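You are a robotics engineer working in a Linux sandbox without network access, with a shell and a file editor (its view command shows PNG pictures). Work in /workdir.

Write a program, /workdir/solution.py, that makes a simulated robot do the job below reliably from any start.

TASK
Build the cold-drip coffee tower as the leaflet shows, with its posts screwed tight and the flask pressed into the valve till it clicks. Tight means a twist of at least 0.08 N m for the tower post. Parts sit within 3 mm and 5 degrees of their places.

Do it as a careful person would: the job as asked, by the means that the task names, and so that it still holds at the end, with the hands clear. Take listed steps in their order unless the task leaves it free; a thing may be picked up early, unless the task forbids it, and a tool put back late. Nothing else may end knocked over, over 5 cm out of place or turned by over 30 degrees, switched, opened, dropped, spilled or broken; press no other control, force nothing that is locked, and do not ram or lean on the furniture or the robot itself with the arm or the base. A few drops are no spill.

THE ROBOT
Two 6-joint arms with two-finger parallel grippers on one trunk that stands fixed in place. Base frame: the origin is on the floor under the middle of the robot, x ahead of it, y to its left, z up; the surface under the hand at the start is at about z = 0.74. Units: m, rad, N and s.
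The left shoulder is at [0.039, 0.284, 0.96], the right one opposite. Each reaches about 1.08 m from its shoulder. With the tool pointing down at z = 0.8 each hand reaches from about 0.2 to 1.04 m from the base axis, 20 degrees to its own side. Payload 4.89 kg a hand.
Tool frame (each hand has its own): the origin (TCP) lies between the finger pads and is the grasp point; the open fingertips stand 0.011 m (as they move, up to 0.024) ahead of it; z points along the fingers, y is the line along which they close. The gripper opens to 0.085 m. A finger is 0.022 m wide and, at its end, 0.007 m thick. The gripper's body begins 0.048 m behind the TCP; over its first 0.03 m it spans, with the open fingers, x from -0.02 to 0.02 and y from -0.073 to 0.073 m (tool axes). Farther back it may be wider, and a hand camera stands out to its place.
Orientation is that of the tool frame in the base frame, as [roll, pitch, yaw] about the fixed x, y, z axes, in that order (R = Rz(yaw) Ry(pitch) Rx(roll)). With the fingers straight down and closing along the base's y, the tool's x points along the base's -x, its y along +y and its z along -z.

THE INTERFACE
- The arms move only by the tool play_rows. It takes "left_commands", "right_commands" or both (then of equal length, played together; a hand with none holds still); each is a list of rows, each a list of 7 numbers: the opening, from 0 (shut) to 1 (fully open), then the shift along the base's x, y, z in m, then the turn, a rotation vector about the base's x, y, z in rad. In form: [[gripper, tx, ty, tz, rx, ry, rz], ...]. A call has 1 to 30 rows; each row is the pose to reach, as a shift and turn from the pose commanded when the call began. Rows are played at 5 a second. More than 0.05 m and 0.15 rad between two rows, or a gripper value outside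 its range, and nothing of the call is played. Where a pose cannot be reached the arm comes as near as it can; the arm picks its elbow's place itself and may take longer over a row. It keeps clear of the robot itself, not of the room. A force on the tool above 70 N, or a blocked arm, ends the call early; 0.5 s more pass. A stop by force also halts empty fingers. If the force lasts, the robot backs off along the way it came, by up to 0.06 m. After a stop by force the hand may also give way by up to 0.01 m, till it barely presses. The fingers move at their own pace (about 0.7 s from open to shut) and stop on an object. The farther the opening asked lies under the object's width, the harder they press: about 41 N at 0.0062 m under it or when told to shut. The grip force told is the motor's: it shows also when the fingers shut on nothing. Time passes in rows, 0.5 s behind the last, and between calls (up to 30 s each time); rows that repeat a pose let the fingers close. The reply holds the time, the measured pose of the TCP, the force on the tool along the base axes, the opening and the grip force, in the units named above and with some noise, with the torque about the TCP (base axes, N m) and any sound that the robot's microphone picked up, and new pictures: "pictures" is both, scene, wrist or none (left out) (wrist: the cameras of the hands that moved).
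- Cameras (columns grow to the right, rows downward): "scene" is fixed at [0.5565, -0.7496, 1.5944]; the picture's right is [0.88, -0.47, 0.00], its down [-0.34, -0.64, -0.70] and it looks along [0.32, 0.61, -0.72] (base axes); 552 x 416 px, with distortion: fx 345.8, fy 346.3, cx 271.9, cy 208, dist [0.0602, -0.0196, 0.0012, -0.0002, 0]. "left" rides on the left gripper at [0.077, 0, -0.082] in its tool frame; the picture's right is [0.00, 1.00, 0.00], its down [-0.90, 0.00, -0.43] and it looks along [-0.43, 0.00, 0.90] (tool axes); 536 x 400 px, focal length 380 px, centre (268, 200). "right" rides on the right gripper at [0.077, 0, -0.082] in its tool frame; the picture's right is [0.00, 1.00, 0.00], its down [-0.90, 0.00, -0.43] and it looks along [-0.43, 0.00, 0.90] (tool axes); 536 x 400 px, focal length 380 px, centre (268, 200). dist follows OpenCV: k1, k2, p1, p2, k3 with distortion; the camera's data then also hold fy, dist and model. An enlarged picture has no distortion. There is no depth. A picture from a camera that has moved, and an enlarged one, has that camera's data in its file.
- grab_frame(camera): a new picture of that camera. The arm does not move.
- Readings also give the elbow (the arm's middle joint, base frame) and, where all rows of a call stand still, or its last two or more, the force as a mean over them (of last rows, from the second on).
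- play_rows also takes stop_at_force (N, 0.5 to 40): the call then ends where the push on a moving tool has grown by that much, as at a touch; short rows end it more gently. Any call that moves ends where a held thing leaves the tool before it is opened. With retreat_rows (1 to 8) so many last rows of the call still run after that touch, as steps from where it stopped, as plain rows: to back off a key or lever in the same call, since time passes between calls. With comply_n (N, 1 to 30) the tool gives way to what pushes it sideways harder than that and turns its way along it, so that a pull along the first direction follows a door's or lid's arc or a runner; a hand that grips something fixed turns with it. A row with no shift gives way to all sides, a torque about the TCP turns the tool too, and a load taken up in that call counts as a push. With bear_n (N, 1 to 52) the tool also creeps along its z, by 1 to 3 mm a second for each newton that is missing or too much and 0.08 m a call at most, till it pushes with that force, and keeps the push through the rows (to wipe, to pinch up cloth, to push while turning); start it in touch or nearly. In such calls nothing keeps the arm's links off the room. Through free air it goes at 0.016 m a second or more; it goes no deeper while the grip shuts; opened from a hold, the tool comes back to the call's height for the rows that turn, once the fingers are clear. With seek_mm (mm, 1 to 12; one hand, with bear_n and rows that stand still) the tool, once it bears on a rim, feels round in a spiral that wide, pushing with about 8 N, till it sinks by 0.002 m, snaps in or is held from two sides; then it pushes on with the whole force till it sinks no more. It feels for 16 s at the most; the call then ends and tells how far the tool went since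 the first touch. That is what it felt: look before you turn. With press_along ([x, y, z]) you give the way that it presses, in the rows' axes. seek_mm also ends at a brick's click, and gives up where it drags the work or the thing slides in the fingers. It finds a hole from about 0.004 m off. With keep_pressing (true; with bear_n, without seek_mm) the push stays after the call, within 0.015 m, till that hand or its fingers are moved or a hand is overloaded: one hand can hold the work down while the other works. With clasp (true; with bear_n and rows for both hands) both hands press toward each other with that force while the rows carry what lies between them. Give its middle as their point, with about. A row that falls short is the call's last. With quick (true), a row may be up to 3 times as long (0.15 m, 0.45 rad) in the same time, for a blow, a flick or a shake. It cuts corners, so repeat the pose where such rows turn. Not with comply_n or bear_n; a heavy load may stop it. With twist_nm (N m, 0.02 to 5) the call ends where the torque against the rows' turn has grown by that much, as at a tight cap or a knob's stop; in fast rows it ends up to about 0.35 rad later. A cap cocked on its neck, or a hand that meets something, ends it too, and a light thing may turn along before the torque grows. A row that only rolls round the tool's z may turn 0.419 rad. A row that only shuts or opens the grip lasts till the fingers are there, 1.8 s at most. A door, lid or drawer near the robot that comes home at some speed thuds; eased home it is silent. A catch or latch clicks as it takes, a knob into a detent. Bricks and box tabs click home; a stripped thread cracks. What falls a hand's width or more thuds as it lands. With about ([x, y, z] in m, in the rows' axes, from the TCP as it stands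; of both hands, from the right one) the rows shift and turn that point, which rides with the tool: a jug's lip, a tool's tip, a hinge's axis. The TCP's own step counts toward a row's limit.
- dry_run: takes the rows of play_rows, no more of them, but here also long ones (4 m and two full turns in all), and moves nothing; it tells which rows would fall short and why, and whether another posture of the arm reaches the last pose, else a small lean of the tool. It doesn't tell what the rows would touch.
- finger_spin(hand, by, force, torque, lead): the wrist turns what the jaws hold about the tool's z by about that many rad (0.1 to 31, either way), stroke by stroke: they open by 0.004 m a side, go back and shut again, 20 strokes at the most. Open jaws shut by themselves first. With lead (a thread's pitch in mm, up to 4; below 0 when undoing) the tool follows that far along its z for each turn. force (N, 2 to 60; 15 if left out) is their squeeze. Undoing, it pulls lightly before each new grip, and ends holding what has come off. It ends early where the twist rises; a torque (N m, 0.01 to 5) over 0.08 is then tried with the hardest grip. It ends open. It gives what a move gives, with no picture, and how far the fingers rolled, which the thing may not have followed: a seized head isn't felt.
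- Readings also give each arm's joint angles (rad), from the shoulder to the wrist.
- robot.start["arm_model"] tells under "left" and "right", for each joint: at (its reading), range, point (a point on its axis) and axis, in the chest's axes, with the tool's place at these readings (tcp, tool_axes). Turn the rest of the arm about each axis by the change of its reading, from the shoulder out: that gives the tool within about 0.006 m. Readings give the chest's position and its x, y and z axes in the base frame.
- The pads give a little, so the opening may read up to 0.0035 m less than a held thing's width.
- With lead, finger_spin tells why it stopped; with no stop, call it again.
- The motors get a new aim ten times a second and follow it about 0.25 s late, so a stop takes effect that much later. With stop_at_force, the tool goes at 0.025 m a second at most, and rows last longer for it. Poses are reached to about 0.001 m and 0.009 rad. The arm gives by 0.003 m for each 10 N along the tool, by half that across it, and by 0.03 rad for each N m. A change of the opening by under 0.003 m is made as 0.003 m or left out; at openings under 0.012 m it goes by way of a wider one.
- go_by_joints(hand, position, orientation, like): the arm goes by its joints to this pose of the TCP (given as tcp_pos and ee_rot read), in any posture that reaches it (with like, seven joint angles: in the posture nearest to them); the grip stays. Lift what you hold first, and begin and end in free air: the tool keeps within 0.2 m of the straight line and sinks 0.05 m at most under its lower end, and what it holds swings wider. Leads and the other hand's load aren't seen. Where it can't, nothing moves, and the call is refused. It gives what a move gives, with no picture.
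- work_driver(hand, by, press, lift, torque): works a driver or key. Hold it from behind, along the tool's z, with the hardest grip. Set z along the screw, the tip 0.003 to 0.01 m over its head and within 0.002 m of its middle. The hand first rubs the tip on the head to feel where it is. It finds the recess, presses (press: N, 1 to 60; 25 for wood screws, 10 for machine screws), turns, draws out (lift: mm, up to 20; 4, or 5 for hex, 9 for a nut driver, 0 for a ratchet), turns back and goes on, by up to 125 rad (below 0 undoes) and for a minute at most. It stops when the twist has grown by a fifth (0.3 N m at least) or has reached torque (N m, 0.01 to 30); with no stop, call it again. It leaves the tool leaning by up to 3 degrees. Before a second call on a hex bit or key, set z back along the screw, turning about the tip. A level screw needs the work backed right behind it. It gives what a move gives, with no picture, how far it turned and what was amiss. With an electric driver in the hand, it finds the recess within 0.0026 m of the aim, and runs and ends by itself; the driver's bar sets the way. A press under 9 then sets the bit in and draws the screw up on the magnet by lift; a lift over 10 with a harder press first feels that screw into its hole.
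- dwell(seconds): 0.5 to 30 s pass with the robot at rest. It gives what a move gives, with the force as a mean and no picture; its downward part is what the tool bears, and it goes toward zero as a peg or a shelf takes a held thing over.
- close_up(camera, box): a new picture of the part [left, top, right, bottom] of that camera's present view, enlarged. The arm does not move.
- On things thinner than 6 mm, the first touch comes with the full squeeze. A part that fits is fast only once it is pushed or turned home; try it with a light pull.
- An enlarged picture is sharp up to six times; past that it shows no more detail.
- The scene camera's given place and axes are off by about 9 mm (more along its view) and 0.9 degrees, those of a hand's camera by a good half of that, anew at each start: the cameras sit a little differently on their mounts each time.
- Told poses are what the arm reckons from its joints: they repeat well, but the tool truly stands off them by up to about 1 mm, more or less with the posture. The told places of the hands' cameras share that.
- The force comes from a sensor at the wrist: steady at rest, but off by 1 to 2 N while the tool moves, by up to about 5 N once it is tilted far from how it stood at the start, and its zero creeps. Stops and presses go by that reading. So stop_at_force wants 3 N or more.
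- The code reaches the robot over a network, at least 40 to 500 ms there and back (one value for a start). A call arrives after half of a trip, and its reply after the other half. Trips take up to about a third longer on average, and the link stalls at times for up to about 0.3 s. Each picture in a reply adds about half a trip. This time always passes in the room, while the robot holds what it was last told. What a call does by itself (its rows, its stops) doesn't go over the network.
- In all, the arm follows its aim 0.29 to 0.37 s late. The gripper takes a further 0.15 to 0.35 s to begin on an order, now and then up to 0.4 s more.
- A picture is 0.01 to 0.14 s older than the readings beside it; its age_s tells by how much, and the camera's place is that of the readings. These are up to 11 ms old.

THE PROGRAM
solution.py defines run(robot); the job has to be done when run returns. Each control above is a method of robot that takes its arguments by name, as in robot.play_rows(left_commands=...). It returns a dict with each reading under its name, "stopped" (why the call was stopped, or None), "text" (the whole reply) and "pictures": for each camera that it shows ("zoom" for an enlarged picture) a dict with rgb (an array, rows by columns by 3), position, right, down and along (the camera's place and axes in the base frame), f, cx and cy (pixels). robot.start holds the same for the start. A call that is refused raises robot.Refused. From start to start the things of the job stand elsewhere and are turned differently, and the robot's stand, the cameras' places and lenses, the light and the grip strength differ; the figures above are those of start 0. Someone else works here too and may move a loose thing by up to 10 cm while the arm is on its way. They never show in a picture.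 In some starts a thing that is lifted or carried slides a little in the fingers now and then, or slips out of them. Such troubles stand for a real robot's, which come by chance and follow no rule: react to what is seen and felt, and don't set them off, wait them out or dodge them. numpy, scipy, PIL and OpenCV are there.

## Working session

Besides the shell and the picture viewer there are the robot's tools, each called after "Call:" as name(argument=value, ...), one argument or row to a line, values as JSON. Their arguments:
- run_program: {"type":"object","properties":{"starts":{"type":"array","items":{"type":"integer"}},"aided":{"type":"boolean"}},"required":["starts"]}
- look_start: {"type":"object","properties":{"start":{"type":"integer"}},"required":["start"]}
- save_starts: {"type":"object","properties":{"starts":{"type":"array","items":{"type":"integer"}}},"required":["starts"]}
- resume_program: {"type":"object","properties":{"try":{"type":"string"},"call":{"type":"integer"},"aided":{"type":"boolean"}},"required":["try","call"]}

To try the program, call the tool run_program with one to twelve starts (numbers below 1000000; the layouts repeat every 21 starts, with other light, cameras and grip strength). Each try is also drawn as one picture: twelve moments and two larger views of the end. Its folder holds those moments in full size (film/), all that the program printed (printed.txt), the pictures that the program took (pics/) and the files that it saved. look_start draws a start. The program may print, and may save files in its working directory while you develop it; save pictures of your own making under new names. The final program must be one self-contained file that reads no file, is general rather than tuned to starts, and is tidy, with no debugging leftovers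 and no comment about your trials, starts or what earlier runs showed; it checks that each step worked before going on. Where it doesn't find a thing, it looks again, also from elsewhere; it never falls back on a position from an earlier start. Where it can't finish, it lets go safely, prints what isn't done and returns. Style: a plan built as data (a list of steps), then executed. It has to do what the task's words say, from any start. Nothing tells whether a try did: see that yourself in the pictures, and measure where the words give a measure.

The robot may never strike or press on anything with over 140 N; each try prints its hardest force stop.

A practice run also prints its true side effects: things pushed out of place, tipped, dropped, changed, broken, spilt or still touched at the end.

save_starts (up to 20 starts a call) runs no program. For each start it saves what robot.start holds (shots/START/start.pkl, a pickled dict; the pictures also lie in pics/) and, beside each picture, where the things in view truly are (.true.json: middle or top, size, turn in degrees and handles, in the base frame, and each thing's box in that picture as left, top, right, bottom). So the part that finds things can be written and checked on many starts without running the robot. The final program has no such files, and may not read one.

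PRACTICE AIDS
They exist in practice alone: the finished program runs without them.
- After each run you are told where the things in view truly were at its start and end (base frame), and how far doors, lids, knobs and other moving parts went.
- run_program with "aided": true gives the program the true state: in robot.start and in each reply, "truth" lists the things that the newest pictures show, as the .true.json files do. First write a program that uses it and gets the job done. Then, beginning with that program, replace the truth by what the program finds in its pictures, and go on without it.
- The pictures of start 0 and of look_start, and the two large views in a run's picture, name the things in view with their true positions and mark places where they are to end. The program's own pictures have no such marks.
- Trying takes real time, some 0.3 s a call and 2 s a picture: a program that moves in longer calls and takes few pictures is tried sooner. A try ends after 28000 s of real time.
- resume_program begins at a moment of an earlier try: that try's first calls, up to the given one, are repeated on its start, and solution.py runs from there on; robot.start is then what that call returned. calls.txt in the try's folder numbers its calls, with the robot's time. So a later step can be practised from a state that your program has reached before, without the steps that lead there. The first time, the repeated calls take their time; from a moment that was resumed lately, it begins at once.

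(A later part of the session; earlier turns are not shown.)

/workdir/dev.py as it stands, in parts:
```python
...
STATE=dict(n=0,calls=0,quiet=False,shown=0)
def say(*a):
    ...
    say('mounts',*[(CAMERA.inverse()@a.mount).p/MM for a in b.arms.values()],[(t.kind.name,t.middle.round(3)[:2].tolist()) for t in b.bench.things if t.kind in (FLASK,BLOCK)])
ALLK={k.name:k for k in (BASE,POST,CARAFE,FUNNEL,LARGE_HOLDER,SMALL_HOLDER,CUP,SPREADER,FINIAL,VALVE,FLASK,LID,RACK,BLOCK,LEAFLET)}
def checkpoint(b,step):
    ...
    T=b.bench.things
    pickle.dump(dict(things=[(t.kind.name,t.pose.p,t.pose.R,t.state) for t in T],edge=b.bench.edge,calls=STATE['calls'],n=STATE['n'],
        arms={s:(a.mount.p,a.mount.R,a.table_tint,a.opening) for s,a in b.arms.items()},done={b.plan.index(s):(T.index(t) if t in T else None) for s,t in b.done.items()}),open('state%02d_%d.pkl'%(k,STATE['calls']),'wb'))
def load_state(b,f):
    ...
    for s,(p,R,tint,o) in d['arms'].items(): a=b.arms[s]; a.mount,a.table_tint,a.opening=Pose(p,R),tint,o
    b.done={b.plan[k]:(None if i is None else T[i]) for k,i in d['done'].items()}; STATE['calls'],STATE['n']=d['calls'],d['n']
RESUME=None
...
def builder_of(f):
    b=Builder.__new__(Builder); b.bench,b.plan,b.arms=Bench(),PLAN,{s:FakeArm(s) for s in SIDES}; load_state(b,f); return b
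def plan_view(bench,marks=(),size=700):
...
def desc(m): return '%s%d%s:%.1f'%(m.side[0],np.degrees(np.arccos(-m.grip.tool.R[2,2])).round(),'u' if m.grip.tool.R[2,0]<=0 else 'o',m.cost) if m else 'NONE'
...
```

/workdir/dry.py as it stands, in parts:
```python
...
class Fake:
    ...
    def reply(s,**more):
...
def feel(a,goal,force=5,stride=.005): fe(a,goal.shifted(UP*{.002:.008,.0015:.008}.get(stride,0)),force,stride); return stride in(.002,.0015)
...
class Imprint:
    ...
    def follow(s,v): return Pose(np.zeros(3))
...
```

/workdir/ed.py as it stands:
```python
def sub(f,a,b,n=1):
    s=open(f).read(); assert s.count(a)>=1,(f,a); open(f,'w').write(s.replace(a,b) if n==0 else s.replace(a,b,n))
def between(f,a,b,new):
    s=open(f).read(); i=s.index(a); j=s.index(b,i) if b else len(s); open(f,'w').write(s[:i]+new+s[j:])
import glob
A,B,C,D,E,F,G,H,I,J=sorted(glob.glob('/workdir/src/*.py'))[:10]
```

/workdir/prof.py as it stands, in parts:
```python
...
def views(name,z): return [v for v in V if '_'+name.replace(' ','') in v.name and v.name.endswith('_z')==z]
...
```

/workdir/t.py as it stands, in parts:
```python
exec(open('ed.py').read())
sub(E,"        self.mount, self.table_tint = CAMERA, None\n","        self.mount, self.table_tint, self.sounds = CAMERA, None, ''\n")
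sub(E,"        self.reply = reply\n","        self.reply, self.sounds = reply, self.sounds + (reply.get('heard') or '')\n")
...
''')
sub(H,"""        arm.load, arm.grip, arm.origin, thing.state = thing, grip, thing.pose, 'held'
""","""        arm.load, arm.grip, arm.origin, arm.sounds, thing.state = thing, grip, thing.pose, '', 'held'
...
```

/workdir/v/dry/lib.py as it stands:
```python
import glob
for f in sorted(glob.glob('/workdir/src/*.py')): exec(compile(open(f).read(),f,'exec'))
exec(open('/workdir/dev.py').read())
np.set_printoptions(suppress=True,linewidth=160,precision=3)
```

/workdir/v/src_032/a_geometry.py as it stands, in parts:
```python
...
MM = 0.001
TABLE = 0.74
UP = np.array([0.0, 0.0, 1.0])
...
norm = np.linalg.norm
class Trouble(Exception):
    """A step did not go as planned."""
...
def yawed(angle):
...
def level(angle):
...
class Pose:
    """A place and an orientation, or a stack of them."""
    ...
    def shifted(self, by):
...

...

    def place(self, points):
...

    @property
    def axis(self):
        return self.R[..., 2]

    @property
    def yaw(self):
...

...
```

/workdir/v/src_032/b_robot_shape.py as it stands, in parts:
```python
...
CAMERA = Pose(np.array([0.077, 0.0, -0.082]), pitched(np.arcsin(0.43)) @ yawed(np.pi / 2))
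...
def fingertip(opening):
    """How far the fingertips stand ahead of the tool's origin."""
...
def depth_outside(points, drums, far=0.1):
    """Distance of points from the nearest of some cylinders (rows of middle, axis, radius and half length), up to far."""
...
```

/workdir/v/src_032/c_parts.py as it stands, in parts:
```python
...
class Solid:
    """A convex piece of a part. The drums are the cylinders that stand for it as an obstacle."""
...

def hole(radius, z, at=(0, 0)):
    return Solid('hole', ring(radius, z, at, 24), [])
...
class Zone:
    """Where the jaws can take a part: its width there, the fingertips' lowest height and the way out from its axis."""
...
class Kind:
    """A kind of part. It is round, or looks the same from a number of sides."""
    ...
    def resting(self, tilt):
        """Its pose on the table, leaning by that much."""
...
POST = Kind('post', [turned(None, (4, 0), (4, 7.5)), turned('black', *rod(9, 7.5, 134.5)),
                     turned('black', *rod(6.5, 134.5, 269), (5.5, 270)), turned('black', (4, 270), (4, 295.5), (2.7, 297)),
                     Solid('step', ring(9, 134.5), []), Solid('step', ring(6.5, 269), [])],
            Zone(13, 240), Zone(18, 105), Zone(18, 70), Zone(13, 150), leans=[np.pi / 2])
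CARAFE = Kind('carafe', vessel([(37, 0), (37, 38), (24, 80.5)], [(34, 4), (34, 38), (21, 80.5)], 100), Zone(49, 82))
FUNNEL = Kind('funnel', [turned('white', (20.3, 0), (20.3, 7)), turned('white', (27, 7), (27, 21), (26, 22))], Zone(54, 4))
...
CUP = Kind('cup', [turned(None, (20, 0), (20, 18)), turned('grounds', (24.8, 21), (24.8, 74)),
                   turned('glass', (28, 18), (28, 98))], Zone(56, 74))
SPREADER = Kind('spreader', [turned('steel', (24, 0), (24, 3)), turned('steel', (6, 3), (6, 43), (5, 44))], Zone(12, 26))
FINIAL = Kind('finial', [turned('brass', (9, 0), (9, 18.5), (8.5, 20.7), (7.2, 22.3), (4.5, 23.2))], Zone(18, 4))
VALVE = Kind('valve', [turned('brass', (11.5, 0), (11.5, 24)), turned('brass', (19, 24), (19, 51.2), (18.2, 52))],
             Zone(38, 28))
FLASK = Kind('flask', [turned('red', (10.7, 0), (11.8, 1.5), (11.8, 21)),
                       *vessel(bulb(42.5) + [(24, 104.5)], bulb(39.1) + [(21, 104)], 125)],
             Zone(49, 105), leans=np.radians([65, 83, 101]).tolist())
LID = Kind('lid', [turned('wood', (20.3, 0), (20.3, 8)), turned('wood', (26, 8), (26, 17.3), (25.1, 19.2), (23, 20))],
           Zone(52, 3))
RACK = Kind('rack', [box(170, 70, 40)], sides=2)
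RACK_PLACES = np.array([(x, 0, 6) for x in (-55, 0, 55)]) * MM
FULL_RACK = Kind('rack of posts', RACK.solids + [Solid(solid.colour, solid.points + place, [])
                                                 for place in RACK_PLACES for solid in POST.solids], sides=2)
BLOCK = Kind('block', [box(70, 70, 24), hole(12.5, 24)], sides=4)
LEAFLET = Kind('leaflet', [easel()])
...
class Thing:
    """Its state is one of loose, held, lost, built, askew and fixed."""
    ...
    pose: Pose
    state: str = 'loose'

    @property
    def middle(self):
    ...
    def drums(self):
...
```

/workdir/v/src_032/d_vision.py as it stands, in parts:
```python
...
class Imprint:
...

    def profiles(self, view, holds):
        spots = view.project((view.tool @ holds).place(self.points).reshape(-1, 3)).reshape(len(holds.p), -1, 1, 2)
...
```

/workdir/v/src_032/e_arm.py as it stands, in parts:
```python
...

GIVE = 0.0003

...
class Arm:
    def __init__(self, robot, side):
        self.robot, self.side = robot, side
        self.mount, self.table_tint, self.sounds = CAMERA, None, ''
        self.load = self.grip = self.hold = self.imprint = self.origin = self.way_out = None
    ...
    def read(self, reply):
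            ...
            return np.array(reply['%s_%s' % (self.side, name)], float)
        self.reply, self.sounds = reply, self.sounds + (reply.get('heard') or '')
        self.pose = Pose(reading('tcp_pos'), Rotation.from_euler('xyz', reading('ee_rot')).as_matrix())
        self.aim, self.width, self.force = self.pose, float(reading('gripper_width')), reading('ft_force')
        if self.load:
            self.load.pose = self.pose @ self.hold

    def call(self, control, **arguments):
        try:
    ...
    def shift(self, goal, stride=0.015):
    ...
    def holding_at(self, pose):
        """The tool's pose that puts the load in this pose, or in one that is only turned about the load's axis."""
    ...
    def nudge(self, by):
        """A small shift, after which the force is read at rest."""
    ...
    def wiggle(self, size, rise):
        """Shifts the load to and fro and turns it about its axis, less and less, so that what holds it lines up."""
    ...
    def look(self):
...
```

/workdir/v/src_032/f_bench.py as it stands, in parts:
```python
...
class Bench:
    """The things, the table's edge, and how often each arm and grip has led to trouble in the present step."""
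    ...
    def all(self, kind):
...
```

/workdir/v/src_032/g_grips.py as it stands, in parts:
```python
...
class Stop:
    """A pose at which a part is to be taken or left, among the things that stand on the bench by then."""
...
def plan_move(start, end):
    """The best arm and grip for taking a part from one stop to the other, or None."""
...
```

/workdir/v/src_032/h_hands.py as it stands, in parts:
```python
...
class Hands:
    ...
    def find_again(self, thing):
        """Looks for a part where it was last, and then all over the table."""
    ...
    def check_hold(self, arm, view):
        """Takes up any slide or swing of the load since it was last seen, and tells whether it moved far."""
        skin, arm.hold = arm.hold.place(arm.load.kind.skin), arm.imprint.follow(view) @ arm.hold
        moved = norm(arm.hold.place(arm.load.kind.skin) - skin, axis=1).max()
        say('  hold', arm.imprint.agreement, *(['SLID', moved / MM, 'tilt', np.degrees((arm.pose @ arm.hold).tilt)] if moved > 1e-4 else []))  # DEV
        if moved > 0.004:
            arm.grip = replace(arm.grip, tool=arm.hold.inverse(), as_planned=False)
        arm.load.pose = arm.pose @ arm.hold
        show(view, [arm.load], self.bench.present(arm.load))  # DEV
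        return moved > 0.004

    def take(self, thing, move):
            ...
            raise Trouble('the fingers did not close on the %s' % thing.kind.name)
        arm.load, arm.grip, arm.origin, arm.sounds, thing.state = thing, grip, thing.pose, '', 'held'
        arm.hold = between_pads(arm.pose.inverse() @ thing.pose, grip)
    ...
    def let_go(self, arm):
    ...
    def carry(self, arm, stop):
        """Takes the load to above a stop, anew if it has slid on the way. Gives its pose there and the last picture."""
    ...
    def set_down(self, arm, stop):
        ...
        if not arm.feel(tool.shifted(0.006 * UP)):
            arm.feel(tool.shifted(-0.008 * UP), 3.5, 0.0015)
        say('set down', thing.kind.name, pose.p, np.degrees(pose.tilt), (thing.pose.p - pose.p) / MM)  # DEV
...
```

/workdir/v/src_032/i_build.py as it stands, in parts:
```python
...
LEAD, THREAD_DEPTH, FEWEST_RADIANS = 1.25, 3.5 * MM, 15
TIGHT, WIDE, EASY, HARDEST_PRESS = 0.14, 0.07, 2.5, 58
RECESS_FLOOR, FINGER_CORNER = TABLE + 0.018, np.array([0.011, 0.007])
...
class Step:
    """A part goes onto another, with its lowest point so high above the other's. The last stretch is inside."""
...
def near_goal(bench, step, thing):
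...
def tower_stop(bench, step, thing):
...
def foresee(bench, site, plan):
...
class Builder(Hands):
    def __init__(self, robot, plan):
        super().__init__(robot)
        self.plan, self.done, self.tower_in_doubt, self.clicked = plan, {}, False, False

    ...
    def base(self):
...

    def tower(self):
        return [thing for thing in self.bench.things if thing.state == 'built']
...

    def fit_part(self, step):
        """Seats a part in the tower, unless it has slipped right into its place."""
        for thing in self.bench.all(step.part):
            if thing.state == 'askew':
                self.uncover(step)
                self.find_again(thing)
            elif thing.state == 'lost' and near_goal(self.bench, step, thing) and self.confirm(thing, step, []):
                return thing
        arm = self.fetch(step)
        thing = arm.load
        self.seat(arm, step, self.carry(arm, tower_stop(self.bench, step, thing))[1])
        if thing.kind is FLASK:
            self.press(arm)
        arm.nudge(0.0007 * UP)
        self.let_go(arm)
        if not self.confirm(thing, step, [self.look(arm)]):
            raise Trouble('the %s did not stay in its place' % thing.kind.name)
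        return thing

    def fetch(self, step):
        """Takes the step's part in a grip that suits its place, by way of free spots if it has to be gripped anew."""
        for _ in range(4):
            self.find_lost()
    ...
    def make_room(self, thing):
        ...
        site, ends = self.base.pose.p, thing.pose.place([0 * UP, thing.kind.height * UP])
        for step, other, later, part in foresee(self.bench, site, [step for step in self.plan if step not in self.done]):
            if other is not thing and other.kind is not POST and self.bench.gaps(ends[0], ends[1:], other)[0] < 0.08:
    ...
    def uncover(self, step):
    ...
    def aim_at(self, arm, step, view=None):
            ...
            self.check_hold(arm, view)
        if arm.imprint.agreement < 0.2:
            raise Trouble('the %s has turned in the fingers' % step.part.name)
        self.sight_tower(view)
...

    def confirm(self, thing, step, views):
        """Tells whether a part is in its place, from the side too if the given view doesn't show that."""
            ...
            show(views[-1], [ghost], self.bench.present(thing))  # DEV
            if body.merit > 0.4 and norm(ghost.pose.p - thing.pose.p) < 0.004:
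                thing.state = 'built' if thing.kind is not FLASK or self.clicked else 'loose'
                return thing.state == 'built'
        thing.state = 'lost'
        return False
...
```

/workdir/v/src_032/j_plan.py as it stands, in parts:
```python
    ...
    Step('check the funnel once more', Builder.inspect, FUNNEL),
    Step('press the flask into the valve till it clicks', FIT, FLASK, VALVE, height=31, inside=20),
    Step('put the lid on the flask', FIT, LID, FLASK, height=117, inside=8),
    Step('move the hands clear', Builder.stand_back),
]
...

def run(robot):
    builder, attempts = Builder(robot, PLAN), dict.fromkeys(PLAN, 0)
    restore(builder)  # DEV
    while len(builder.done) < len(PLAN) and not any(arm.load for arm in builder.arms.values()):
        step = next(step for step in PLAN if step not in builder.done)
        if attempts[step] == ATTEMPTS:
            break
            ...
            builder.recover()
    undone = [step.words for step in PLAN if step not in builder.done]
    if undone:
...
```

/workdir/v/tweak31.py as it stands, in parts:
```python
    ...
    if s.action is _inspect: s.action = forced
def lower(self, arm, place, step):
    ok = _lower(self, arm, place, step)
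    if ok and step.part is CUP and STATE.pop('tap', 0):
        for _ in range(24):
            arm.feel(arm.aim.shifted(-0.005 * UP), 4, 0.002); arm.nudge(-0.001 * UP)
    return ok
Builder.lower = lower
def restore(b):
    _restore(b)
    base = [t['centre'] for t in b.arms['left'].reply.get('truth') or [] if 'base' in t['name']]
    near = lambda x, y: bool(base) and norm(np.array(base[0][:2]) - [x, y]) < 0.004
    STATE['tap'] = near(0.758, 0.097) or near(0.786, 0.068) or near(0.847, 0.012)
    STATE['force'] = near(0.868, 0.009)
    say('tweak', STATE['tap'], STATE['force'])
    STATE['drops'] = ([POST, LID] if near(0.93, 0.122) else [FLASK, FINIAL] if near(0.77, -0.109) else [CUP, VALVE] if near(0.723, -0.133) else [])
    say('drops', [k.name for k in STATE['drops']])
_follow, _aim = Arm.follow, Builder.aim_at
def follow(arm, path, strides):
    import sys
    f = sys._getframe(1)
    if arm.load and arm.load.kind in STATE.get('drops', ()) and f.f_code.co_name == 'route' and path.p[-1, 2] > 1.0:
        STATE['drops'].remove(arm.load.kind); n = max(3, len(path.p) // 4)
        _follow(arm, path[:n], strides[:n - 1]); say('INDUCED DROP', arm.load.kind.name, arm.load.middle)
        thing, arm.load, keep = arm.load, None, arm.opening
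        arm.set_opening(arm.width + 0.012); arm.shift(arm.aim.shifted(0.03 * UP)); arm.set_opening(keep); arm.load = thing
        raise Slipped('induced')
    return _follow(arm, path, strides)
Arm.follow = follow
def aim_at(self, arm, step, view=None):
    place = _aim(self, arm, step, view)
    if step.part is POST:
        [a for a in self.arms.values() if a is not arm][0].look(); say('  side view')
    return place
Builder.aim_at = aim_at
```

```bash
cd /workdir; cat > v/e1.py <<'E'
exec(open('ed.py').read())
sub(E,"GIVE = 0.0003","GIVE = 0.00055")
between(I,"    def lower(self, arm, place, step):","    def confirm(self",'''    def lower(self, arm, place, step):
        """Lowers the load over this place and gives way to sideways pushes. Tells whether it went all the way.

        Only a post is felt down to its seat. Other parts stop a hair short of it, which leaves the tower at rest."""
        def height():
            return arm.load.pose.p[2] - place.p[2]
        inside, last = step.inside * MM, -0.005 if step.part is POST else 0.001
        slack = min(0.003, inside / 2) + 0.008 * (step.part is FLASK)
        arm.nudge((arm.holding_at(place).p - arm.aim.p) * [1, 1, 0])
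        free, blocks = arm.force, 0
        for _ in range(24):
            before = height()
            end, stride = (inside + 0.004, 0.005) if before > inside + 0.008 else (last, np.clip(inside / 6, 0.002, 0.005))
            if not arm.feel(arm.aim.shifted((end - before) * UP), 4, stride):
                say('  lower', False, (arm.load.pose.p - place.p) / MM, 'push', arm.force - free)  # DEV
                if end == last:
                    return True
                continue
            arm.nudge(-0.001 * UP)
            push = arm.force - free
            say('  lower', True, (arm.load.pose.p - place.p) / MM, 'push', push)  # DEV
            blocked = push[2] > (1 if height() < slack else 2) or before - height() < 0.0005
            if height() < (slack if blocked else last + 0.001):
                arm.nudge(0.0007 * UP)
                return True
            if blocked and height() > inside + 0.005:
                raise Trouble('the hand met the tower')
            sideways = push * [1, 1, 0]
            blocks += blocked
            on_posts = step.part.sides and height() < inside - 0.006
            if blocks > (10 if on_posts else 3) or blocked and not on_posts and norm(sideways) < 1.2:
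                break
            if norm(sideways) > 1.2:
                arm.nudge(0.0015 * blocked * UP + sideways * (0.0007 / norm(sideways) if blocked else 0.00015))
            if blocked and on_posts:
                arm.wiggle(min(0.001 + 0.0004 * blocks, 0.003), GIVE * (push[2] - 4))
        arm.nudge(0.005 * UP)
        return False

    def press_flask(self, step):
        """Seats the flask and presses it down, harder each time, till it clicks."""
        arm = self.bring(step)
        free, force = arm.force, arm.force
        for wanted in PRESSES:
            if not arm.heard_click:
                arm.shift(arm.aim.shifted(0.0001 * (force - free) * [1, 1, 0] - GIVE * (wanted - force[2]) * UP), 0.003)
                force = arm.force
                say('  press', arm.load.pose.p, arm.force, arm.width / MM, arm.reply.get('heard'))  # DEV
        arm.shift(arm.aim.shifted(GIVE * max(force[2], 0) * UP), 0.01)
        say('  eased', arm.load.pose.p, arm.force)  # DEV
        if not arm.heard_click:
            raise Trouble('the flask did not click')
        valve_step, flask = next(earlier for earlier in self.plan if earlier.part is VALVE), arm.load
        self.join(flask, self.done[valve_step], step.height)
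        self.let_go(arm)
        self.confirm(self.done[valve_step], valve_step, [self.look(arm)])
        self.forget_undone()

    def join(self, flask, valve, height):
        """From the click on, the flask and the valve are one part, also for any step that has to be done again."""
        self.bench.things.remove(flask)
        valve.kind = DRIPPER
        for step in self.plan:
            if step.part is VALVE:
                step.part = DRIPPER
            elif step.part is FLASK:
                step.part, step.onto, self.done[step] = None, None, None
            elif step.onto is FLASK:
                step.onto, step.height = DRIPPER, step.height + height

''')
between(I,"    def fit_part(self, step):","    def fetch(self",'''    def fit_part(self, step):
        """Seats a part in the tower, unless it has slipped right into its place."""
        for thing in self.bench.all(step.part):
            if thing.state == 'askew':
                self.uncover(step)
                self.find_again(thing)
            elif thing.state == 'lost' and near_goal(self.bench, step, thing) and self.confirm(thing, step, []):
                return thing
        arm = self.bring(step)
        thing = arm.load
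        self.let_go(arm)
        if not self.confirm(thing, step, [self.look(arm)]):
            raise Trouble('the %s did not stay in its place' % thing.kind.name)
        return thing

    def bring(self, step):
        """Takes the step's part to its place, and gives the arm that holds it there."""
        arm = self.fetch(step)
        self.seat(arm, step, self.carry(arm, tower_stop(self.bench, step, arm.load))[1])
        return arm

''')
sub(I,"TIGHT, WIDE, EASY, HARDEST_PRESS = 0.14, 0.07, 2.5, 58","TIGHT, WIDE, EASY = 0.14, 0.07, 2.5\nPRESSES = (34, 44, 52, 56, 56)")
sub(I,"self.plan, self.done, self.tower_in_doubt, self.clicked = plan, {}, False, False","self.plan, self.done, self.tower_in_doubt = [replace(step) for step in plan], {}, False")
sub(I,"""            if body.merit > 0.4 and norm(ghost.pose.p - thing.pose.p) < 0.004:
                thing.state = 'built' if thing.kind is not FLASK or self.clicked else 'loose'
                return thing.state == 'built'
""","""            in_colour = body.found or 'glass' in thing.kind.probes
            if in_colour and body.merit > 0.4 and norm(ghost.pose.p - thing.pose.p) < 0.004:
                thing.state = 'built'
                return True
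""")
sub(E,"""    def call(self, control""","""    @property
    def heard_click(self):
        return 'snap' in self.sounds or 'click' in self.sounds

    def call(self, control""")
sub(C,'''def hole(radius''','''def moved(solids, by):
    return [Solid(solid.colour, solid.points + by, [drum + np.r_[by, np.zeros(5)] for drum in solid.drums])
            for solid in solids]


def hole(radius''')
sub(C,"LID = Kind(","DRIPPER = Kind('flask on its valve', VALVE.solids + moved(FLASK.solids[1:], 31 * MM * UP), Zone(49, 136))\nLID = Kind(")
between(C,"FULL_RACK = Kind(","BLOCK = Kind","FULL_RACK = Kind('rack of posts', sum((moved(POST.solids, place) for place in RACK_PLACES), RACK.solids), sides=2)\n")
sub(J,"Step('press the flask into the valve till it clicks', FIT, FLASK,","Step('press the flask into the valve till it clicks', Builder.press_flask, FLASK,")
sub(J,"    Step('move the hands clear'","    Step('check the funnel a last time', Builder.inspect, FUNNEL),\n    Step('move the hands clear'")
between(J,"def run(robot):","        if attempts[step] ==","""def run(robot):
    builder, attempts = Builder(robot, PLAN), Counter()
    restore(builder)  # DEV
    while builder.undone() and not any(arm.load for arm in builder.arms.values()):
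        step = builder.undone()[0]
""")
between(J,"    undone = [step.words",None,"""    if builder.undone():
        builder.give_up()
        print('not done:', '; '.join(step.words for step in builder.undone()))
""")
sub(I,"    def tower(self):","    def undone(self):\n        return [step for step in self.plan if step not in self.done]\n\n    def tower(self):")
sub(I,"foresee(self.bench, site, [step for step in self.plan if step not in self.done])","foresee(self.bench, site, self.undone())")
sub('dev.py',"FLASK,LID,RACK,BLOCK,LEAFLET)}","FLASK,LID,RACK,BLOCK,LEAFLET,DRIPPER)}")
E
python3 v/e1.py; grep -n "FULL_RACK" src/*; cat dry.py; cat v/dry_un.py; cat v/tweak31.py
```

```text
src/c_parts.py:152:FULL_RACK = Kind('rack of posts', sum((moved(POST.solids, place) for place in RACK_PLACES), RACK.solids), sides=2)
src/f_bench.py:3:STOCK = [BASE, FULL_RACK, LARGE_HOLDER, SMALL_HOLDER, FLASK, CARAFE, CUP, LID, FUNNEL, SPREADER, VALVE,
src/f_bench.py:83:                kinds.remove(FULL_RACK if thing.kind is RACK else thing.kind)
src/f_bench.py:91:            if thing and kind is FULL_RACK:
"""Offline walk through the whole plan with a kinematic stand-in for the robot and blank pictures."""
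exec(open('plan_test.py').read().split('def desc')[0])
import os,traceback
class Fake:
    class Refused(Exception): pass
    def __init__(s,start):
        s.pose={k:Pose(np.array(start[k+'_tcp_pos']),Rotation.from_euler('xyz',start[k+'_ee_rot']).as_matrix()) for k in SIDES}; s.w={k:.085 for k in SIDES}; s.t=0; s.start=s.reply(); s.least=1
    def reply(s,**more):
        r=dict(stopped=None,text='',time_s=s.t,pictures={k:dict(rgb=np.full((400,536,3),130,np.uint8),f=380,cx=268,cy=200) for k in SIDES})
        for k in SIDES: r.update({k+'_tcp_pos':s.pose[k].p,k+'_ee_rot':Rotation.from_matrix(s.pose[k].R).as_euler('xyz'),k+'_ft_force':np.zeros(3),k+'_ft_torque':np.zeros(3),k+'_gripper_width':s.w[k]})
        r.update(more); return r
    def play_rows(s,**k):
        side='left' if 'left_commands' in k else 'right'; rows=np.array(k[side+'_commands']); assert 1<=len(rows)<=30
        P=Pose(s.pose[side].p+rows[:,1:4],turn(rows[:,4:])@s.pose[side].R); allp=np.vstack([s.pose[side].p,P.p]); allR=np.concatenate([s.pose[side].R[None],P.R])
        assert norm(np.diff(allp,axis=0),axis=1).max()<0.05 and norm(turn_of(allR[1:]@np.swapaxes(allR[:-1],1,2)),axis=1).max()<0.15
        s.least=min(s.least,joint_slack(posture(side,P)[0]).min())
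        s.pose[side]=P[-1]; o=rows[-1,0]*.085; s.t+=len(rows)*.2+1
        if abs(o-s.o.get(side,-1))>1e-9: s.w[side]=o+SQUEEZE if s.closing else o
        s.o[side]=o; return s.reply(heard='click')
    o={}; closing=False
    def finger_spin(s,**k): return s.reply(stopped='torque asked',**{'fingers rolled':18.4})
Body.merit=property(lambda s:0.8); Body.found=property(lambda s:True); View.lacks=lambda s,t:False
def fit(bodies,*a,**k): bodies[0].marks=50; return bodies[0]
def show(*a): pass
def remember(a): pass
def trace(*a): pass
def note(*a): pass
def checkpoint(*a): pass
Bench.search=lambda s,t,v:True
so=Arm.set_opening
def set_opening(a,o): R.closing=sys._getframe(1).f_code.co_name=='take' and o<a.opening; so(a,o); R.closing=False
Arm.set_opening=set_opening
fe=Arm.feel
def feel(a,goal,force=5,stride=.005): fe(a,goal.shifted(UP*{.002:.008,.0015:.008}.get(stride,0)),force,stride); return stride in(.002,.0015)
Arm.feel=feel
class Imprint:
    agreement=1
    def __init__(s,*a): pass
    def follow(s,v): return Pose(np.zeros(3))
def lower(s,arm,place,slack): arm.shift(arm.holding_at(place)); return True
Builder.press=lambda s,a:setattr(s,'clicked',True)
Builder.lower=lower; Builder.gauge=lambda *a:None
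tk=Hands.take
def take(s,t,m): OUT.append('%s %s%d%s'%(t.kind.name[:3],m.side[0],np.degrees(np.arccos(-m.grip.tool.R[2,2])).round(),'u' if m.grip.tool.R[2,0]<=0 else 'o')); return tk(s,t,m)
Hands.take=take
def survey(s,step):
    for arm in s.arms.values(): arm.shift(Pose(np.r_[arm.pose.p[:2],max(SAFE_HEIGHT,arm.pose.p[2])],arm.pose.R),0.04); arm.table_tint=np.zeros(2)
    s.bench=bench_of(S)
    for t in s.bench.things:
        if t.kind is FLASK: t.pose=t.settled(stances(FLASK))[0]
    s.park(*s.arms.values())
PLAN[0].action=survey
def restore(b): pass
for S in map(int,sys.argv[1:]):
    R=Fake(pickle.load(open('shots/%d/start.pkl'%S,'rb'))); R.o={}; OUT=[]; t0=time.process_time(); print('==',S,flush=True)
    try: run(R)
    except Exception: traceback.print_exc()
    print('  ',', '.join(OUT),'| sim %.0f cpu %.0f slack %.2f'%(R.t,time.process_time()-t0,R.least),flush=True)
import sys
args=sys.argv[1:]; sys.argv=sys.argv[:1]
exec(open('dry.py').read().split('for S in map')[0])
def search(s,t,v): t.state='loose'; return True
Bench.search=search; Bench.review=lambda *a:None; verify=lambda *a:None
_i=Builder.inspect
def forced(self,step):
    _i(self,step)
    if step not in SEEN: SEEN.add(step); self.bench.all(FUNNEL)[0].state='askew'; OUT.append('||'); raise Trouble('forced')
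for s in PLAN:
    if s.action is _i: s.action=forced
for S in map(int,args):
    SEEN=set(); R=Fake(pickle.load(open('shots/%d/start.pkl'%S,'rb'))); R.o={}; OUT=[]; t0=time.process_time(); print('==',S,flush=True)
    run(R); print('  ',', '.join(OUT),'| sim %.0f cpu %.0f slack %.2f'%(R.t,time.process_time()-t0,R.least),flush=True)
_inspect, _lower, _restore = Builder.inspect, Builder.lower, restore
def forced(self, step):
    _inspect(self, step)
    if STATE.pop('force', 0):
        self.bench.all(FUNNEL)[0].state = 'askew'
        raise Trouble('forced')
for s in PLAN:
    if s.action is _inspect: s.action = forced
def lower(self, arm, place, step):
    ok = _lower(self, arm, place, step)
    if ok and step.part is CUP and STATE.pop('tap', 0):
        for _ in range(24):
            arm.feel(arm.aim.shifted(-0.005 * UP), 4, 0.002); arm.nudge(-0.001 * UP)
    return ok
Builder.lower = lower
def restore(b):
    _restore(b)
    base = [t['centre'] for t in b.arms['left'].reply.get('truth') or [] if 'base' in t['name']]
    near = lambda x, y: bool(base) and norm(np.array(base[0][:2]) - [x, y]) < 0.004
    STATE['tap'] = near(0.758, 0.097) or near(0.786, 0.068) or near(0.847, 0.012)
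    STATE['force'] = near(0.868, 0.009)
    say('tweak', STATE['tap'], STATE['force'])
    STATE['drops'] = ([POST, LID] if near(0.93, 0.122) else [FLASK, FINIAL] if near(0.77, -0.109) else [CUP, VALVE] if near(0.723, -0.133) else [])
    say('drops', [k.name for k in STATE['drops']])
_follow, _aim = Arm.follow, Builder.aim_at
def follow(arm, path, strides):
    import sys
    f = sys._getframe(1)
    if arm.load and arm.load.kind in STATE.get('drops', ()) and f.f_code.co_name == 'route' and path.p[-1, 2] > 1.0:
        STATE['drops'].remove(arm.load.kind); n = max(3, len(path.p) // 4)
        _follow(arm, path[:n], strides[:n - 1]); say('INDUCED DROP', arm.load.kind.name, arm.load.middle)
        thing, arm.load, keep = arm.load, None, arm.opening
        arm.set_opening(arm.width + 0.012); arm.shift(arm.aim.shifted(0.03 * UP)); arm.set_opening(keep); arm.load = thing
        raise Slipped('induced')
    return _follow(arm, path, strides)
Arm.follow = follow
def aim_at(self, arm, step, view=None):
    place = _aim(self, arm, step, view)
    if step.part is POST:
        [a for a in self.arms.values() if a is not arm][0].look(); say('  side view')
    return place
Builder.aim_at = aim_at
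```

```bash
cd /workdir; cat > v/e2.py <<'E'
exec(open('ed.py').read())
between(I,"    def fit_part(self, step):","    def bring(self",'''    def fit_part(self, step):
        """Seats a part in the tower, unless it has slipped right into its place."""
        for thing in self.bench.all(step.part):
            if thing.state == 'askew':
                self.uncover(step)
                self.find_again(thing)
            elif self.has_slipped_in(thing, step):
                return thing
        arm = self.bring(step)
        thing = arm.load
        self.let_go(arm)
        if not self.confirm(thing, step, [self.look(arm)]):
            raise Trouble('the %s did not stay in its place' % thing.kind.name)
        return thing

    def has_slipped_in(self, thing, step):
        return thing.state == 'lost' and near_goal(self.bench, step, thing) and self.confirm(thing, step, [])

''')
between(I,"    def press_flask(self, step):","    def confirm(self",'''    def press_flask(self, step):
        """Seats the flask and presses it home."""
        (flask,), (valve,), views = self.bench.all(FLASK), self.bench.all(VALVE), []
        if not flask.clicked:
            if self.has_slipped_in(flask, step):
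                flask.state = 'loose'
            arm = self.bring(step)
            self.press(arm)
            self.let_go(arm)
            views.append(self.look(arm))
        self.confirm(valve, self.join(flask, valve, step), views)
        self.forget_undone()

    def press(self, arm):
        """Presses the load down, harder each time, till it clicks. The push is kept upright as it grows."""
        free = arm.force
        for force in PRESSES:
            if not arm.load.clicked:
                upright = 0.0001 * (arm.force - free) * [1, 1, 0]
                arm.shift(arm.aim.shifted(upright - GIVE * (force - arm.force[2]) * UP), 0.003)
                say('  press', arm.load.pose.p, arm.force, arm.width / MM, arm.reply.get('heard'))  # DEV
        arm.shift(arm.aim.shifted(GIVE * max(arm.force[2], 0) * UP), 0.01)
        say('  eased', arm.load.pose.p, arm.force)  # DEV
        if not arm.load.clicked:
            raise Trouble('the flask did not click')

    def join(self, flask, valve, pressing):
        """From the click on, the flask and the valve are one part, which has the valve's step. Gives that step."""
        self.bench.things.remove(flask)
        valve.kind, pressing.part, pressing.onto, self.done[pressing] = DRIPPER, None, None, None
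        for step in self.plan:
            if step.onto is FLASK:
                step.onto, step.height = DRIPPER, step.height + pressing.height
        step = next(step for step in self.plan if step.part is VALVE)
        step.part = DRIPPER
        return step

''')
between(E,"    @property\n    def heard_click","    def call(self",'''    @property
    def holds_post_by_tip(self):
        return self.load.kind is POST and self.width < 0.01

''')
sub(E,"self.mount, self.table_tint, self.sounds = CAMERA, None, ''","self.mount, self.table_tint = CAMERA, None")
sub(E,"        self.reply, self.sounds = reply, self.sounds + (reply.get('heard') or '')\n","        self.reply, heard = reply, reply.get('heard') or ''\n")
sub(E,"            self.load.pose = self.pose @ self.hold\n","            self.load.pose = self.pose @ self.hold\n            self.load.clicked |= 'snap' in heard or 'click' in heard\n")
sub(H,"arm.load, arm.grip, arm.origin, arm.sounds, thing.state = thing, grip, thing.pose, '', 'held'","arm.load, arm.grip, arm.origin, thing.state = thing, grip, thing.pose, 'held'")
sub(C,"    state: str = 'loose'\n","    state: str = 'loose'\n    clicked: bool = False\n")
between(H,'        """Takes up any slide or swing',"        moved = norm(",'''        """Takes up any slide or swing of the load since it was last seen, and tells whether it moved far.

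        Where the picture can't tell, the load is taken to hang as low as the fingers can hold it."""
        skin = arm.hold.place(arm.load.kind.skin)
        if not arm.holds_post_by_tip:
            arm.hold = arm.imprint.follow(view) @ arm.hold
        if arm.holds_post_by_tip or arm.imprint.is_lost:
            up = arm.pose.R[2]
            arm.hold = arm.hold.shifted(-max((skin @ up).max() - fingertip(arm.width) * up[2], 0) * up)
''')
sub(I,"        if arm.imprint.agreement < 0.2:\n","        if arm.imprint.is_lost:\n")
sub(D,"    def profiles(self, view, holds):","    @property\n    def is_lost(self):\n        return self.agreement < 0.2\n\n    def profiles(self, view, holds):")
sub(H,"            arm.feel(tool.shifted(-0.008 * UP), 3.5, 0.0015)","            unsure = arm.holds_post_by_tip or arm.imprint.is_lost\n            arm.feel(tool.shifted(-(0.06 if unsure else 0.008) * UP), 3.5, 0.0015)")
sub('dry.py',"    agreement=1\n","    agreement=1; is_lost=False\n")
sub('dry.py',"Builder.press=lambda s,a:setattr(s,'clicked',True)","Builder.press=lambda s,a:None")
sub('dev.py',"t.pose.R,t.state) for t in T],edge","t.pose.R,t.state) for t in T],edge")
sub('dev.py',"    b.done={b.plan[k]:","    if b.bench.all(DRIPPER): T.append(Thing(FLASK,T[0].pose)); b.done={}; b.join(T[-1],b.bench.all(DRIPPER)[0],next(s for s in b.plan if s.part is FLASK))\n    b.done={b.plan[k]:")
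sub('dev.py',"b.bench,b.plan,b.arms=Bench(),PLAN,","b.bench,b.plan,b.arms=Bench(),[replace(s) for s in PLAN],")
sub('v/dry_un.py',"    if step not in SEEN:","    if 'last' in step.words and step not in SEEN:")
E
python3 v/e2.py; export OMP_NUM_THREADS=1; nproc; (python3 v/dry_un.py 0 5 > v/o1.txt 2>&1 &  python3 v/dry_un.py 11 17 > v/o2.txt 2>&1; wait); cat v/o1.txt v/o2.txt
```

```text
1
== 0
check the funnel a last time: forced
   car r0u, pos l12o, pos l12o, pos l12o, car r0u, fun r0u, lar l25u, cup r0u, spr r0u, sma l0u, fin r25o, fin r12o, fin l12o, val r12o, fla r25o, lid r25o, ||, lid r35o, fla l25o, fin r0u, fin l0u, fin r25o, sma l0u, spr r0u, cup l0u, lar r25u, fun l0u, lar r25u, cup l0u, spr r0u, sma l0u, fin r25o, fin r12o, fin l0u, fla l25o, lid r25o | sim 1586 cpu 56 slack 0.11
== 5
check the funnel a last time: forced
   fin r0u, fin l0u, pos l25o, pos l12o, pos l0u, car r0u, fun r0u, lar l25u, cup r0u, spr r0u, sma l0u, fin r12o, fin r25o, fin l0u, val r12o, fla r25o, lid r25o, ||, lid l12o, fla r25o, fin l0u, fin l12o, fin r0u, sma l0u, spr r0u, cup r0u, lar l25u, fun l0u, lar l25u, cup r0u, spr r0u, sma l0u, fin r0u, fin l12o, fin l0u, fla r25o, lid l12o | sim 1619 cpu 71 slack 0.23
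== 11
check the funnel a last time: forced
   fin r0u, pos l25o, pos l25o, pos l25o, car r0u, fun r0u, lar l25u, cup r0u, spr r0u, sma l0u, fin r0u, fin r0u, fin r25o, val r12o, fla r25o, lid r25o, ||, lid r35o, fla l25o, fin l12o, fin r0u, fin r0u, sma l0u, spr r0u, cup l0u, lar r25u, fun l0u, lar r25u, cup l0u, spr r0u, sma l0u, fin r0u, fin r0u, fin l12o, fla l25o, lid r25o | sim 1597 cpu 61 slack 0.15
== 17
check the funnel a last time: forced
   pos l12o, pos l12o, pos l0u, car r0u, fun l0u, lar l25u, cup r0u, spr r0u, sma l0u, fin r25o, fin l12o, fin l12o, val r12o, fla r25o, lid l25o, ||, lid l12o, fla r25o, fin r0u, fin l0u, fin l12o, sma l0u, spr l0u, cup l0u, lar l25u, fun l0u, lar l25u, cup l0u, spr l0u, sma l0u, fin r25o, fin l0u, fin l0u, fla r25o, lid l12o | sim 1496 cpu 60 slack 0.14
```

```bash
cd /workdir; export OMP_NUM_THREADS=1; cat runs/032_start44/printed.txt; rm -f v/a.png; python3 v/sh.py runs/032_start44 1-30 300 >/dev/null
```

```text
find the parts: not in view: carafe, cup, funnel, spreader
find the parts: not in view: carafe, funnel, spreader
find the parts: not in view: carafe, cup, funnel, spreader, block
find the parts: not in view: carafe, cup, funnel, spreader
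find the parts: not in view: flask, carafe, cup, funnel, spreader
find the parts: not in view: carafe, cup, funnel, spreader
find the parts: not in view: carafe, cup, funnel, spreader
not done: find the parts; set the base in its place; stand the first post in its hole; screw the first post tight; stand the second post in its hole; screw the second post tight; stand the third post in its hole; screw the third post tight; put the carafe in the recess; put the funnel on the carafe; slide the large holder down the posts; put the cup in the large holder; lay the spreader in the cup; check the funnel under the cup; put the small holder on the posts; cap the first post; cap the second post; cap the third post; put the valve in the small holder; check the funnel once more; press the flask into the valve till it clicks; put the lid on the flask; move the hands clear
```

View /workdir/v/a.png

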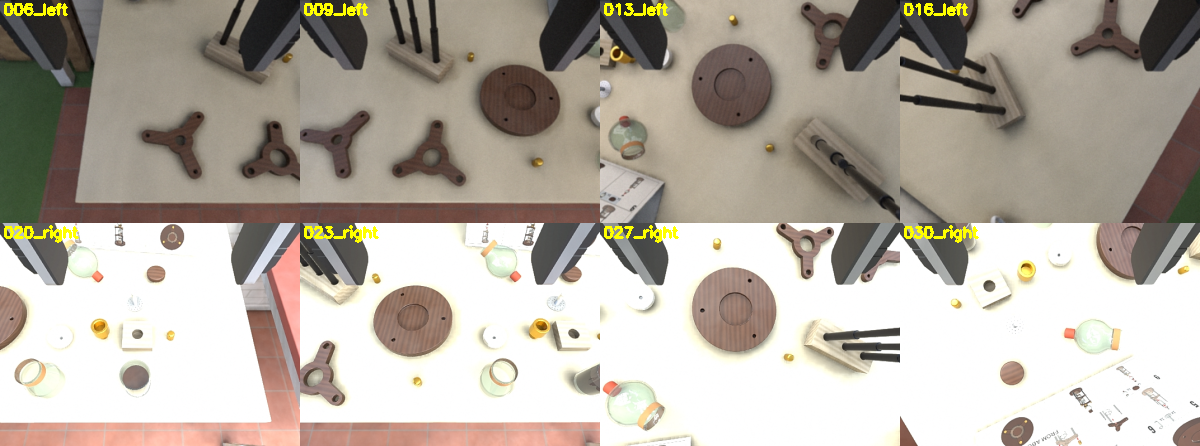

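```bash
cd /workdir; export OMP_NUM_THREADS=1; cat > v/br.py <<'E'
import glob,cv2,numpy as np
R=[]
for d in sorted(glob.glob('shots/*'))+sorted(glob.glob('runs/032*'))+sorted(glob.glob('runs/031*'))+sorted(glob.glob('runs/029*')):
    for s in ('left','right'):
        f=glob.glob(d+'/pics/000_%s.png'%s)
        if f:
            im=cv2.imread(f[0]); R.append((np.median(im[90:280,130:-130].max(2)),np.percentile(im.max(2),75),(im.max(2)>250).mean(),im.mean(),d,s))
R.sort(reverse=True); print(len(R))
for r in R[:14]+R[-6:]: print(np.round(r[:4],2),r[4],r[5])
print(np.histogram([r[0] for r in R],np.arange(40,270,15)))
E
python3 v/br.py; ls runs/032_start44/pics | head; python3 - <<'E'
import cv2,glob,numpy as np
for f in sorted(glob.glob('/workdir/runs/032_start44/pics/*.png'))[:24]:
    im=cv2.imread(f); print(f[-14:],np.median(im[90:280,130:-130].reshape(-1,3),0),round((im.max(2)>250).mean(),2),round(im.mean()))
E
```

```text
220
[255.   255.     0.61 213.32] runs/032_start44 right
[2.2600e+02 2.2500e+02 4.0000e-02 1.4255e+02] runs/029_start22 right
[209.   215.     0.   142.74] shots/3 left
[205.   218.     0.   141.26] shots/1059 right
[205.   205.     0.   139.67] shots/13 left
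[205.   205.     0.   139.67] runs/029_start13 left
[202.   209.     0.   150.25] shots/1022 left
[198.  205.    0.  141.7] shots/1050 right
[195.   220.     0.   139.59] shots/1051 left
[195.   193.     0.   128.96] shots/1003 left
[191.   192.     0.   120.04] shots/1054 left
[190.   195.     0.   131.84] runs/032_start50 left
[186.   186.     0.   120.85] shots/18 left
[186.   186.     0.   120.85] runs/029_start18 left
[126.   167.     0.   119.61] shots/1029 left
[125.   141.     0.   101.82] runs/029_start23 right
[123.   174.     0.   104.65] shots/1030 left
[120.   136.     0.   107.61] runs/032_start20 right
[113.   122.     0.    91.24] shots/1037 right
[108.   185.     0.   134.33] shots/0 left
(array([ 0,  0,  0,  0,  2,  9, 46, 83, 53, 15,  6,  4,  1,  0,  1]), array([ 40,  55,  70,  85, 100, 115, 130, 145, 160, 175, 190, 205, 220,
       235, 250, 265]))
000_left.json
000_left.png
000_right.json
000_right.png
000_scene.json
000_scene.png
006_left.json
006_left.png
009_left.json
009_left.png
s/000_left.png [145. 160. 169.] 0.0 114
/000_right.png [254. 255. 255.] 0.61 213
/000_scene.png [112. 122. 123.] 0.0 102
s/006_left.png [138. 151. 158.] 0.0 106
s/009_left.png [139. 154. 163.] 0.0 123
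s/013_left.png [137. 154. 163.] 0.0 135
s/016_left.png [141. 155. 162.] 0.0 128
/020_right.png [255. 255. 255.] 0.68 218
/023_right.png [251. 254. 255.] 0.61 212
/027_right.png [251. 254. 254.] 0.7 219
/030_right.png [255. 255. 255.] 0.8 230
/033_right.png [255. 255. 255.] 0.7 215
/036_right.png [255. 255. 255.] 0.76 228
/039_right.png [254. 254. 254.] 0.52 203
/042_right.png [254. 255. 255.] 0.76 226
s/046_left.png [134. 146. 153.] 0.0 97
s/049_left.png [136. 150. 156.] 0.0 120
s/054_left.png [148. 161. 169.] 0.0 113
s/057_left.png [131. 146. 154.] 0.0 117
s/061_left.png [133. 150. 159.] 0.0 130
s/063_left.png [132. 145. 152.] 0.0 120
/067_right.png [255. 255. 255.] 0.61 211
/069_right.png [248. 254. 254.] 0.61 211
/073_right.png [254. 254. 255.] 0.72 220
```

```bash
cd /workdir; for d in runs/031_* runs/032_*; do echo $d $(( ${d##*start} % 21 )) $(tail -1 $d/calls.txt) $(wc -l < $d/printed.txt); done; python3 - <<'E'
import json,glob
for s in range(20):
    T=json.load(open('/workdir/shots/%d/pics/000_scene.true.json'%s)) if glob.glob('/workdir/shots/%d/pics/000_scene.true.json'%s) else None
    T=T if isinstance(T,list) else T.get('things',T)
    print(s,[t['centre'][:2] for t in T if 'base' in t['name']],end='; ')
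E
```

```text
runs/031_start21 0 571 1531.6 s play_rows 2
runs/031_start24 3 579 1584.1 s play_rows 3
runs/031_start26 5 557 1519.4 s play_rows 0
runs/031_start28 7 545 1451.1 s play_rows 0
runs/031_start30 9 486 1499.2 s play_rows 0
runs/031_start31 10 530 1585.3 s play_rows 2
runs/031_start32 11 586 1625.2 s play_rows 11
runs/031_start33 12 559 1527.7 s play_rows 3
runs/031_start35 14 583 1640.1 s play_rows 3
runs/031_start36 15 559 1610.5 s play_rows 3
runs/032_start20 20 582 1592.8 s play_rows 1
runs/032_start43 1 562 1565.9 s play_rows 1
runs/032_start44 2 240 960.0 s play_rows 8
runs/032_start46 4 517 1416.2 s play_rows 2
runs/032_start48 6 540 1472.4 s play_rows 3
runs/032_start50 8 658 1643.3 s play_rows 3
runs/032_start53 11 515 1422.3 s play_rows 1
runs/032_start55 13 548 1561.1 s play_rows 3
runs/032_start56 14 584 1516.2 s play_rows 3
runs/032_start59 17 542 1605.0 s play_rows 8
0 [[0.758, 0.097]]; 1 [[0.798, 0.078]]; 2 [[0.786, -0.04]]; 3 [[0.93, 0.122]]; 4 [[0.795, 0.005]]; 5 [[0.786, 0.068]]; 6 [[0.76, 0.1]]; 7 [[0.847, 0.012]]; 8 [[0.9, 0.033]]; 9 [[0.761, 0.124]]; 10 [[0.878, -0.028]]; 11 [[0.868, 0.009]]; 12 [[0.77, -0.109]]; 13 [[0.844, -0.135]]; 14 [[0.944, 0.017]]; 15 [[0.723, -0.133]]; 16 [[0.812, -0.027]]; 17 [[0.751, 0.098]]; 18 [[0.723, -0.005]]; 19 [[0.782, 0.026]]; 
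```

```bash
cd /workdir; for d in runs/024_* runs/029_* runs/031_*; do [ -f $d/log.txt ] || continue; s=$(grep -m1 " site " $d/log.txt | sed 's/.*site \(\[[^]]*\]\).*/\1/'); grep -A40 "TROUBLE.*slipped" $d/log.txt | grep -E "TROUBLE|found again" | awk -v d=$d -v s="$s" '/slipped/{p=$0; next} /found again/{if(p){print d, s, p, "|", $0; p=""}}' | cut -c6-200; done; for d in runs/032_*; do grep -H -E "slip|turned|slid" $d/printed.txt | cut -c6-150; done
```

```text
024_start11 [0.660 0.060 0.740] 292/62 TROUBLE the spreader slipped out of the fingers  | 302/67 found again spreader [0.727 -0.266 0.762] tilt 0.00 moved 0.28
024_start11 [0.660 0.060 0.740] 420/89 TROUBLE the valve slipped out of the fingers  | 430/94 found again valve [0.869 -0.198 0.766] tilt 0.00 moved 0.41
029_start15 [0.670 -0.080 0.740] 130/34 TROUBLE the post slipped out of the fingers  | 141/39 found again post [0.645 -0.087 0.771] tilt 91.17 moved 0.69
029_start18 [0.705 -0.010 0.740] 304/62 TROUBLE the small holder slipped out of the fingers  | 314/67 found again small holder [0.748 0.387 0.747] tilt 0.00 moved 0.30
029_start19 [0.680 0.025 0.740] 164/42 TROUBLE the carafe slipped out of the fingers  | 175/47 found again carafe [0.576 -0.125 0.790] tilt 0.00 moved 0.75
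029_start19 [0.680 0.025 0.740] 346/68 TROUBLE the spreader slipped out of the fingers  | 357/73 found again spreader [0.921 0.002 0.762] tilt 0.00 moved 0.80
031_start21 [0.675 0.035 0.740] 243/70 TROUBLE the large holder slipped out of the fingers  | 253/75 found again large holder [0.721 0.258 0.747] tilt 0.00 moved 0.35
031_start31 [0.705 -0.010 0.740] 496/121 TROUBLE the lid slipped out of the fingers  | 506/126 found again lid [0.673 -0.210 0.750] tilt 0.00 moved 0.20
031_start32 [0.660 0.060 0.740] 313/82 TROUBLE the spreader slipped out of the fingers  | 323/87 found again spreader [0.690 -0.182 0.762] tilt 0.00 moved 0.47
031_start35 [0.700 -0.020 0.740] 128/45 TROUBLE the post slipped out of the fingers  | 138/50 found again post [0.842 0.038 0.749] tilt 90.00 moved 0.37
032_start20/printed.txt:put the carafe in the recess: the carafe slipped out of the fingers
032_start44/printed.txt:not done: find the parts; set the base in its place; stand the first post in its hole; screw the first post tight; stand 
032_start48/printed.txt:stand the first post in its hole: the post has turned in the fingers
032_start48/printed.txt:while getting clear: the post slipped out of the fingers
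032_start50/printed.txt:put the funnel on the carafe: the funnel slipped out of the fingers
032_start50/printed.txt:put the funnel on the carafe: the funnel slipped out of the fingers
032_start50/printed.txt:slide the large holder down the posts: the large holder slipped out of the fingers
032_start55/printed.txt:put the cup in the large holder: the cup slipped out of the fingers
032_start55/printed.txt:put the cup in the large holder: the cup slipped out of the fingers
032_start56/printed.txt:set the base in its place: the funnel slipped out of the fingers
032_start59/printed.txt:not done: put the funnel on the carafe; slide the large holder down the posts; put the cup in the large holder; lay the s
```

```bash
cd /workdir; export OMP_NUM_THREADS=1; cat > v/fb.py <<'E'
import sys; exec(open('lib.py').read())
STATE['quiet']=True
b=builder_of(sorted(glob.glob('runs/031_start28/state09_*'))[0]); bench=b.bench; step=b.plan[9]; f=bench.all(FUNNEL)[0]; car=bench.all(CARAFE)[0]
print([np.degrees(s.tilt).round() for s in FUNNEL.stances],[ (k.name,[np.degrees(s.tilt).round() for s in k.stances]) for k in (LID,CUP,CARAFE,SPREADER,FINIAL,VALVE,DRIPPER)])
rng=np.random.default_rng(1); base=b.base.pose; t0=time.time()
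for tilt in (0,np.pi,np.pi/2):
    out=[]
    while len(out)<10:
        p=base.p*[1,1,0]+rng.uniform(0.045,0.092)*level(rng.uniform(0,6.3))+0.024*UP
        r=FUNNEL.resting(tilt); r=r.shifted(-r.place(FUNNEL.middle)*[1,1,0]); f.pose=Pose(p,yawed(rng.uniform(0,6.3)))@r
        if depth_outside(f.pose.place(FUNNEL.points)+0.002*UP,bench.drums(f)).min()<0: continue
        res=[]
        for gone in (0,1):
            keep=car.pose
            if gone: car.pose=Pose(np.array([0.9,-0.3,TABLE]))
            s=Stop(bench,f,f.pose,True); m=plan_move(s,s); res.append(desc(m)); car.pose=keep
        out.append('/'.join(res))
    print(np.degrees(tilt),out,round(time.time()-t0))
E
python3 v/fb.py
```

```text
[np.float64(180.0), np.float64(0.0)] [('lid', [np.float64(180.0), np.float64(0.0)]), ('cup', [np.float64(180.0), np.float64(0.0), np.float64(66.0), np.float64(90.0)]), ('carafe', [np.float64(102.0), np.float64(180.0), np.float64(0.0), np.float64(90.0)]), ('spreader', [np.float64(114.0), np.float64(0.0)]), ('finial', [np.float64(0.0), np.float64(90.0)]), ('valve', [np.float64(180.0), np.float64(0.0), np.float64(73.0), np.float64(90.0)]), ('flask on its valve', [np.float64(109.0), np.float64(180.0), np.float64(0.0), np.float64(71.0)])]
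0.0 ['NONE/l35o:1.6', 'l12o:0.5/l12o:0.5', 'l0u:0.4/l0u:0.4', 'r12o:0.4/r12o:0.4', 'NONE/l65o:4.7', 'r45o:0.9/r45o:0.9', 'l55o:1.2/l55o:1.0', 'r12o:0.5/l12o:0.5', 'l55o:3.8/l12u:2.0', 'r12o:0.6/r12o:0.6'] 7
180.0 ['r135o:1.8/r135o:1.8', 'NONE/r135o:5.0', 'r135o:2.7/r135o:2.6', 'r125o:1.7/r125o:1.7', 'l125o:1.8/l125o:1.7', 'r125o:2.9/r125o:1.7', 'r125o:1.7/r125o:1.7', 'l125o:1.7/l125o:1.7', 'NONE/r135o:5.1', 'l125o:1.7/l125o:1.7'] 18
90.0 ['r105u:6.2/r90u:2.5', 'l25o:3.8/l25o:3.8', 'NONE/l115o:3.2', 'l115o:4.4/l115o:2.4', 'l115o:4.1/l115o:2.4', 'l45o:0.7/l45o:0.7', 'r115o:5.5/r115u:2.6', 'r135o:5.3/l75u:3.5', 'r105u:2.7/r105u:2.7', 'NONE/NONE'] 29
```

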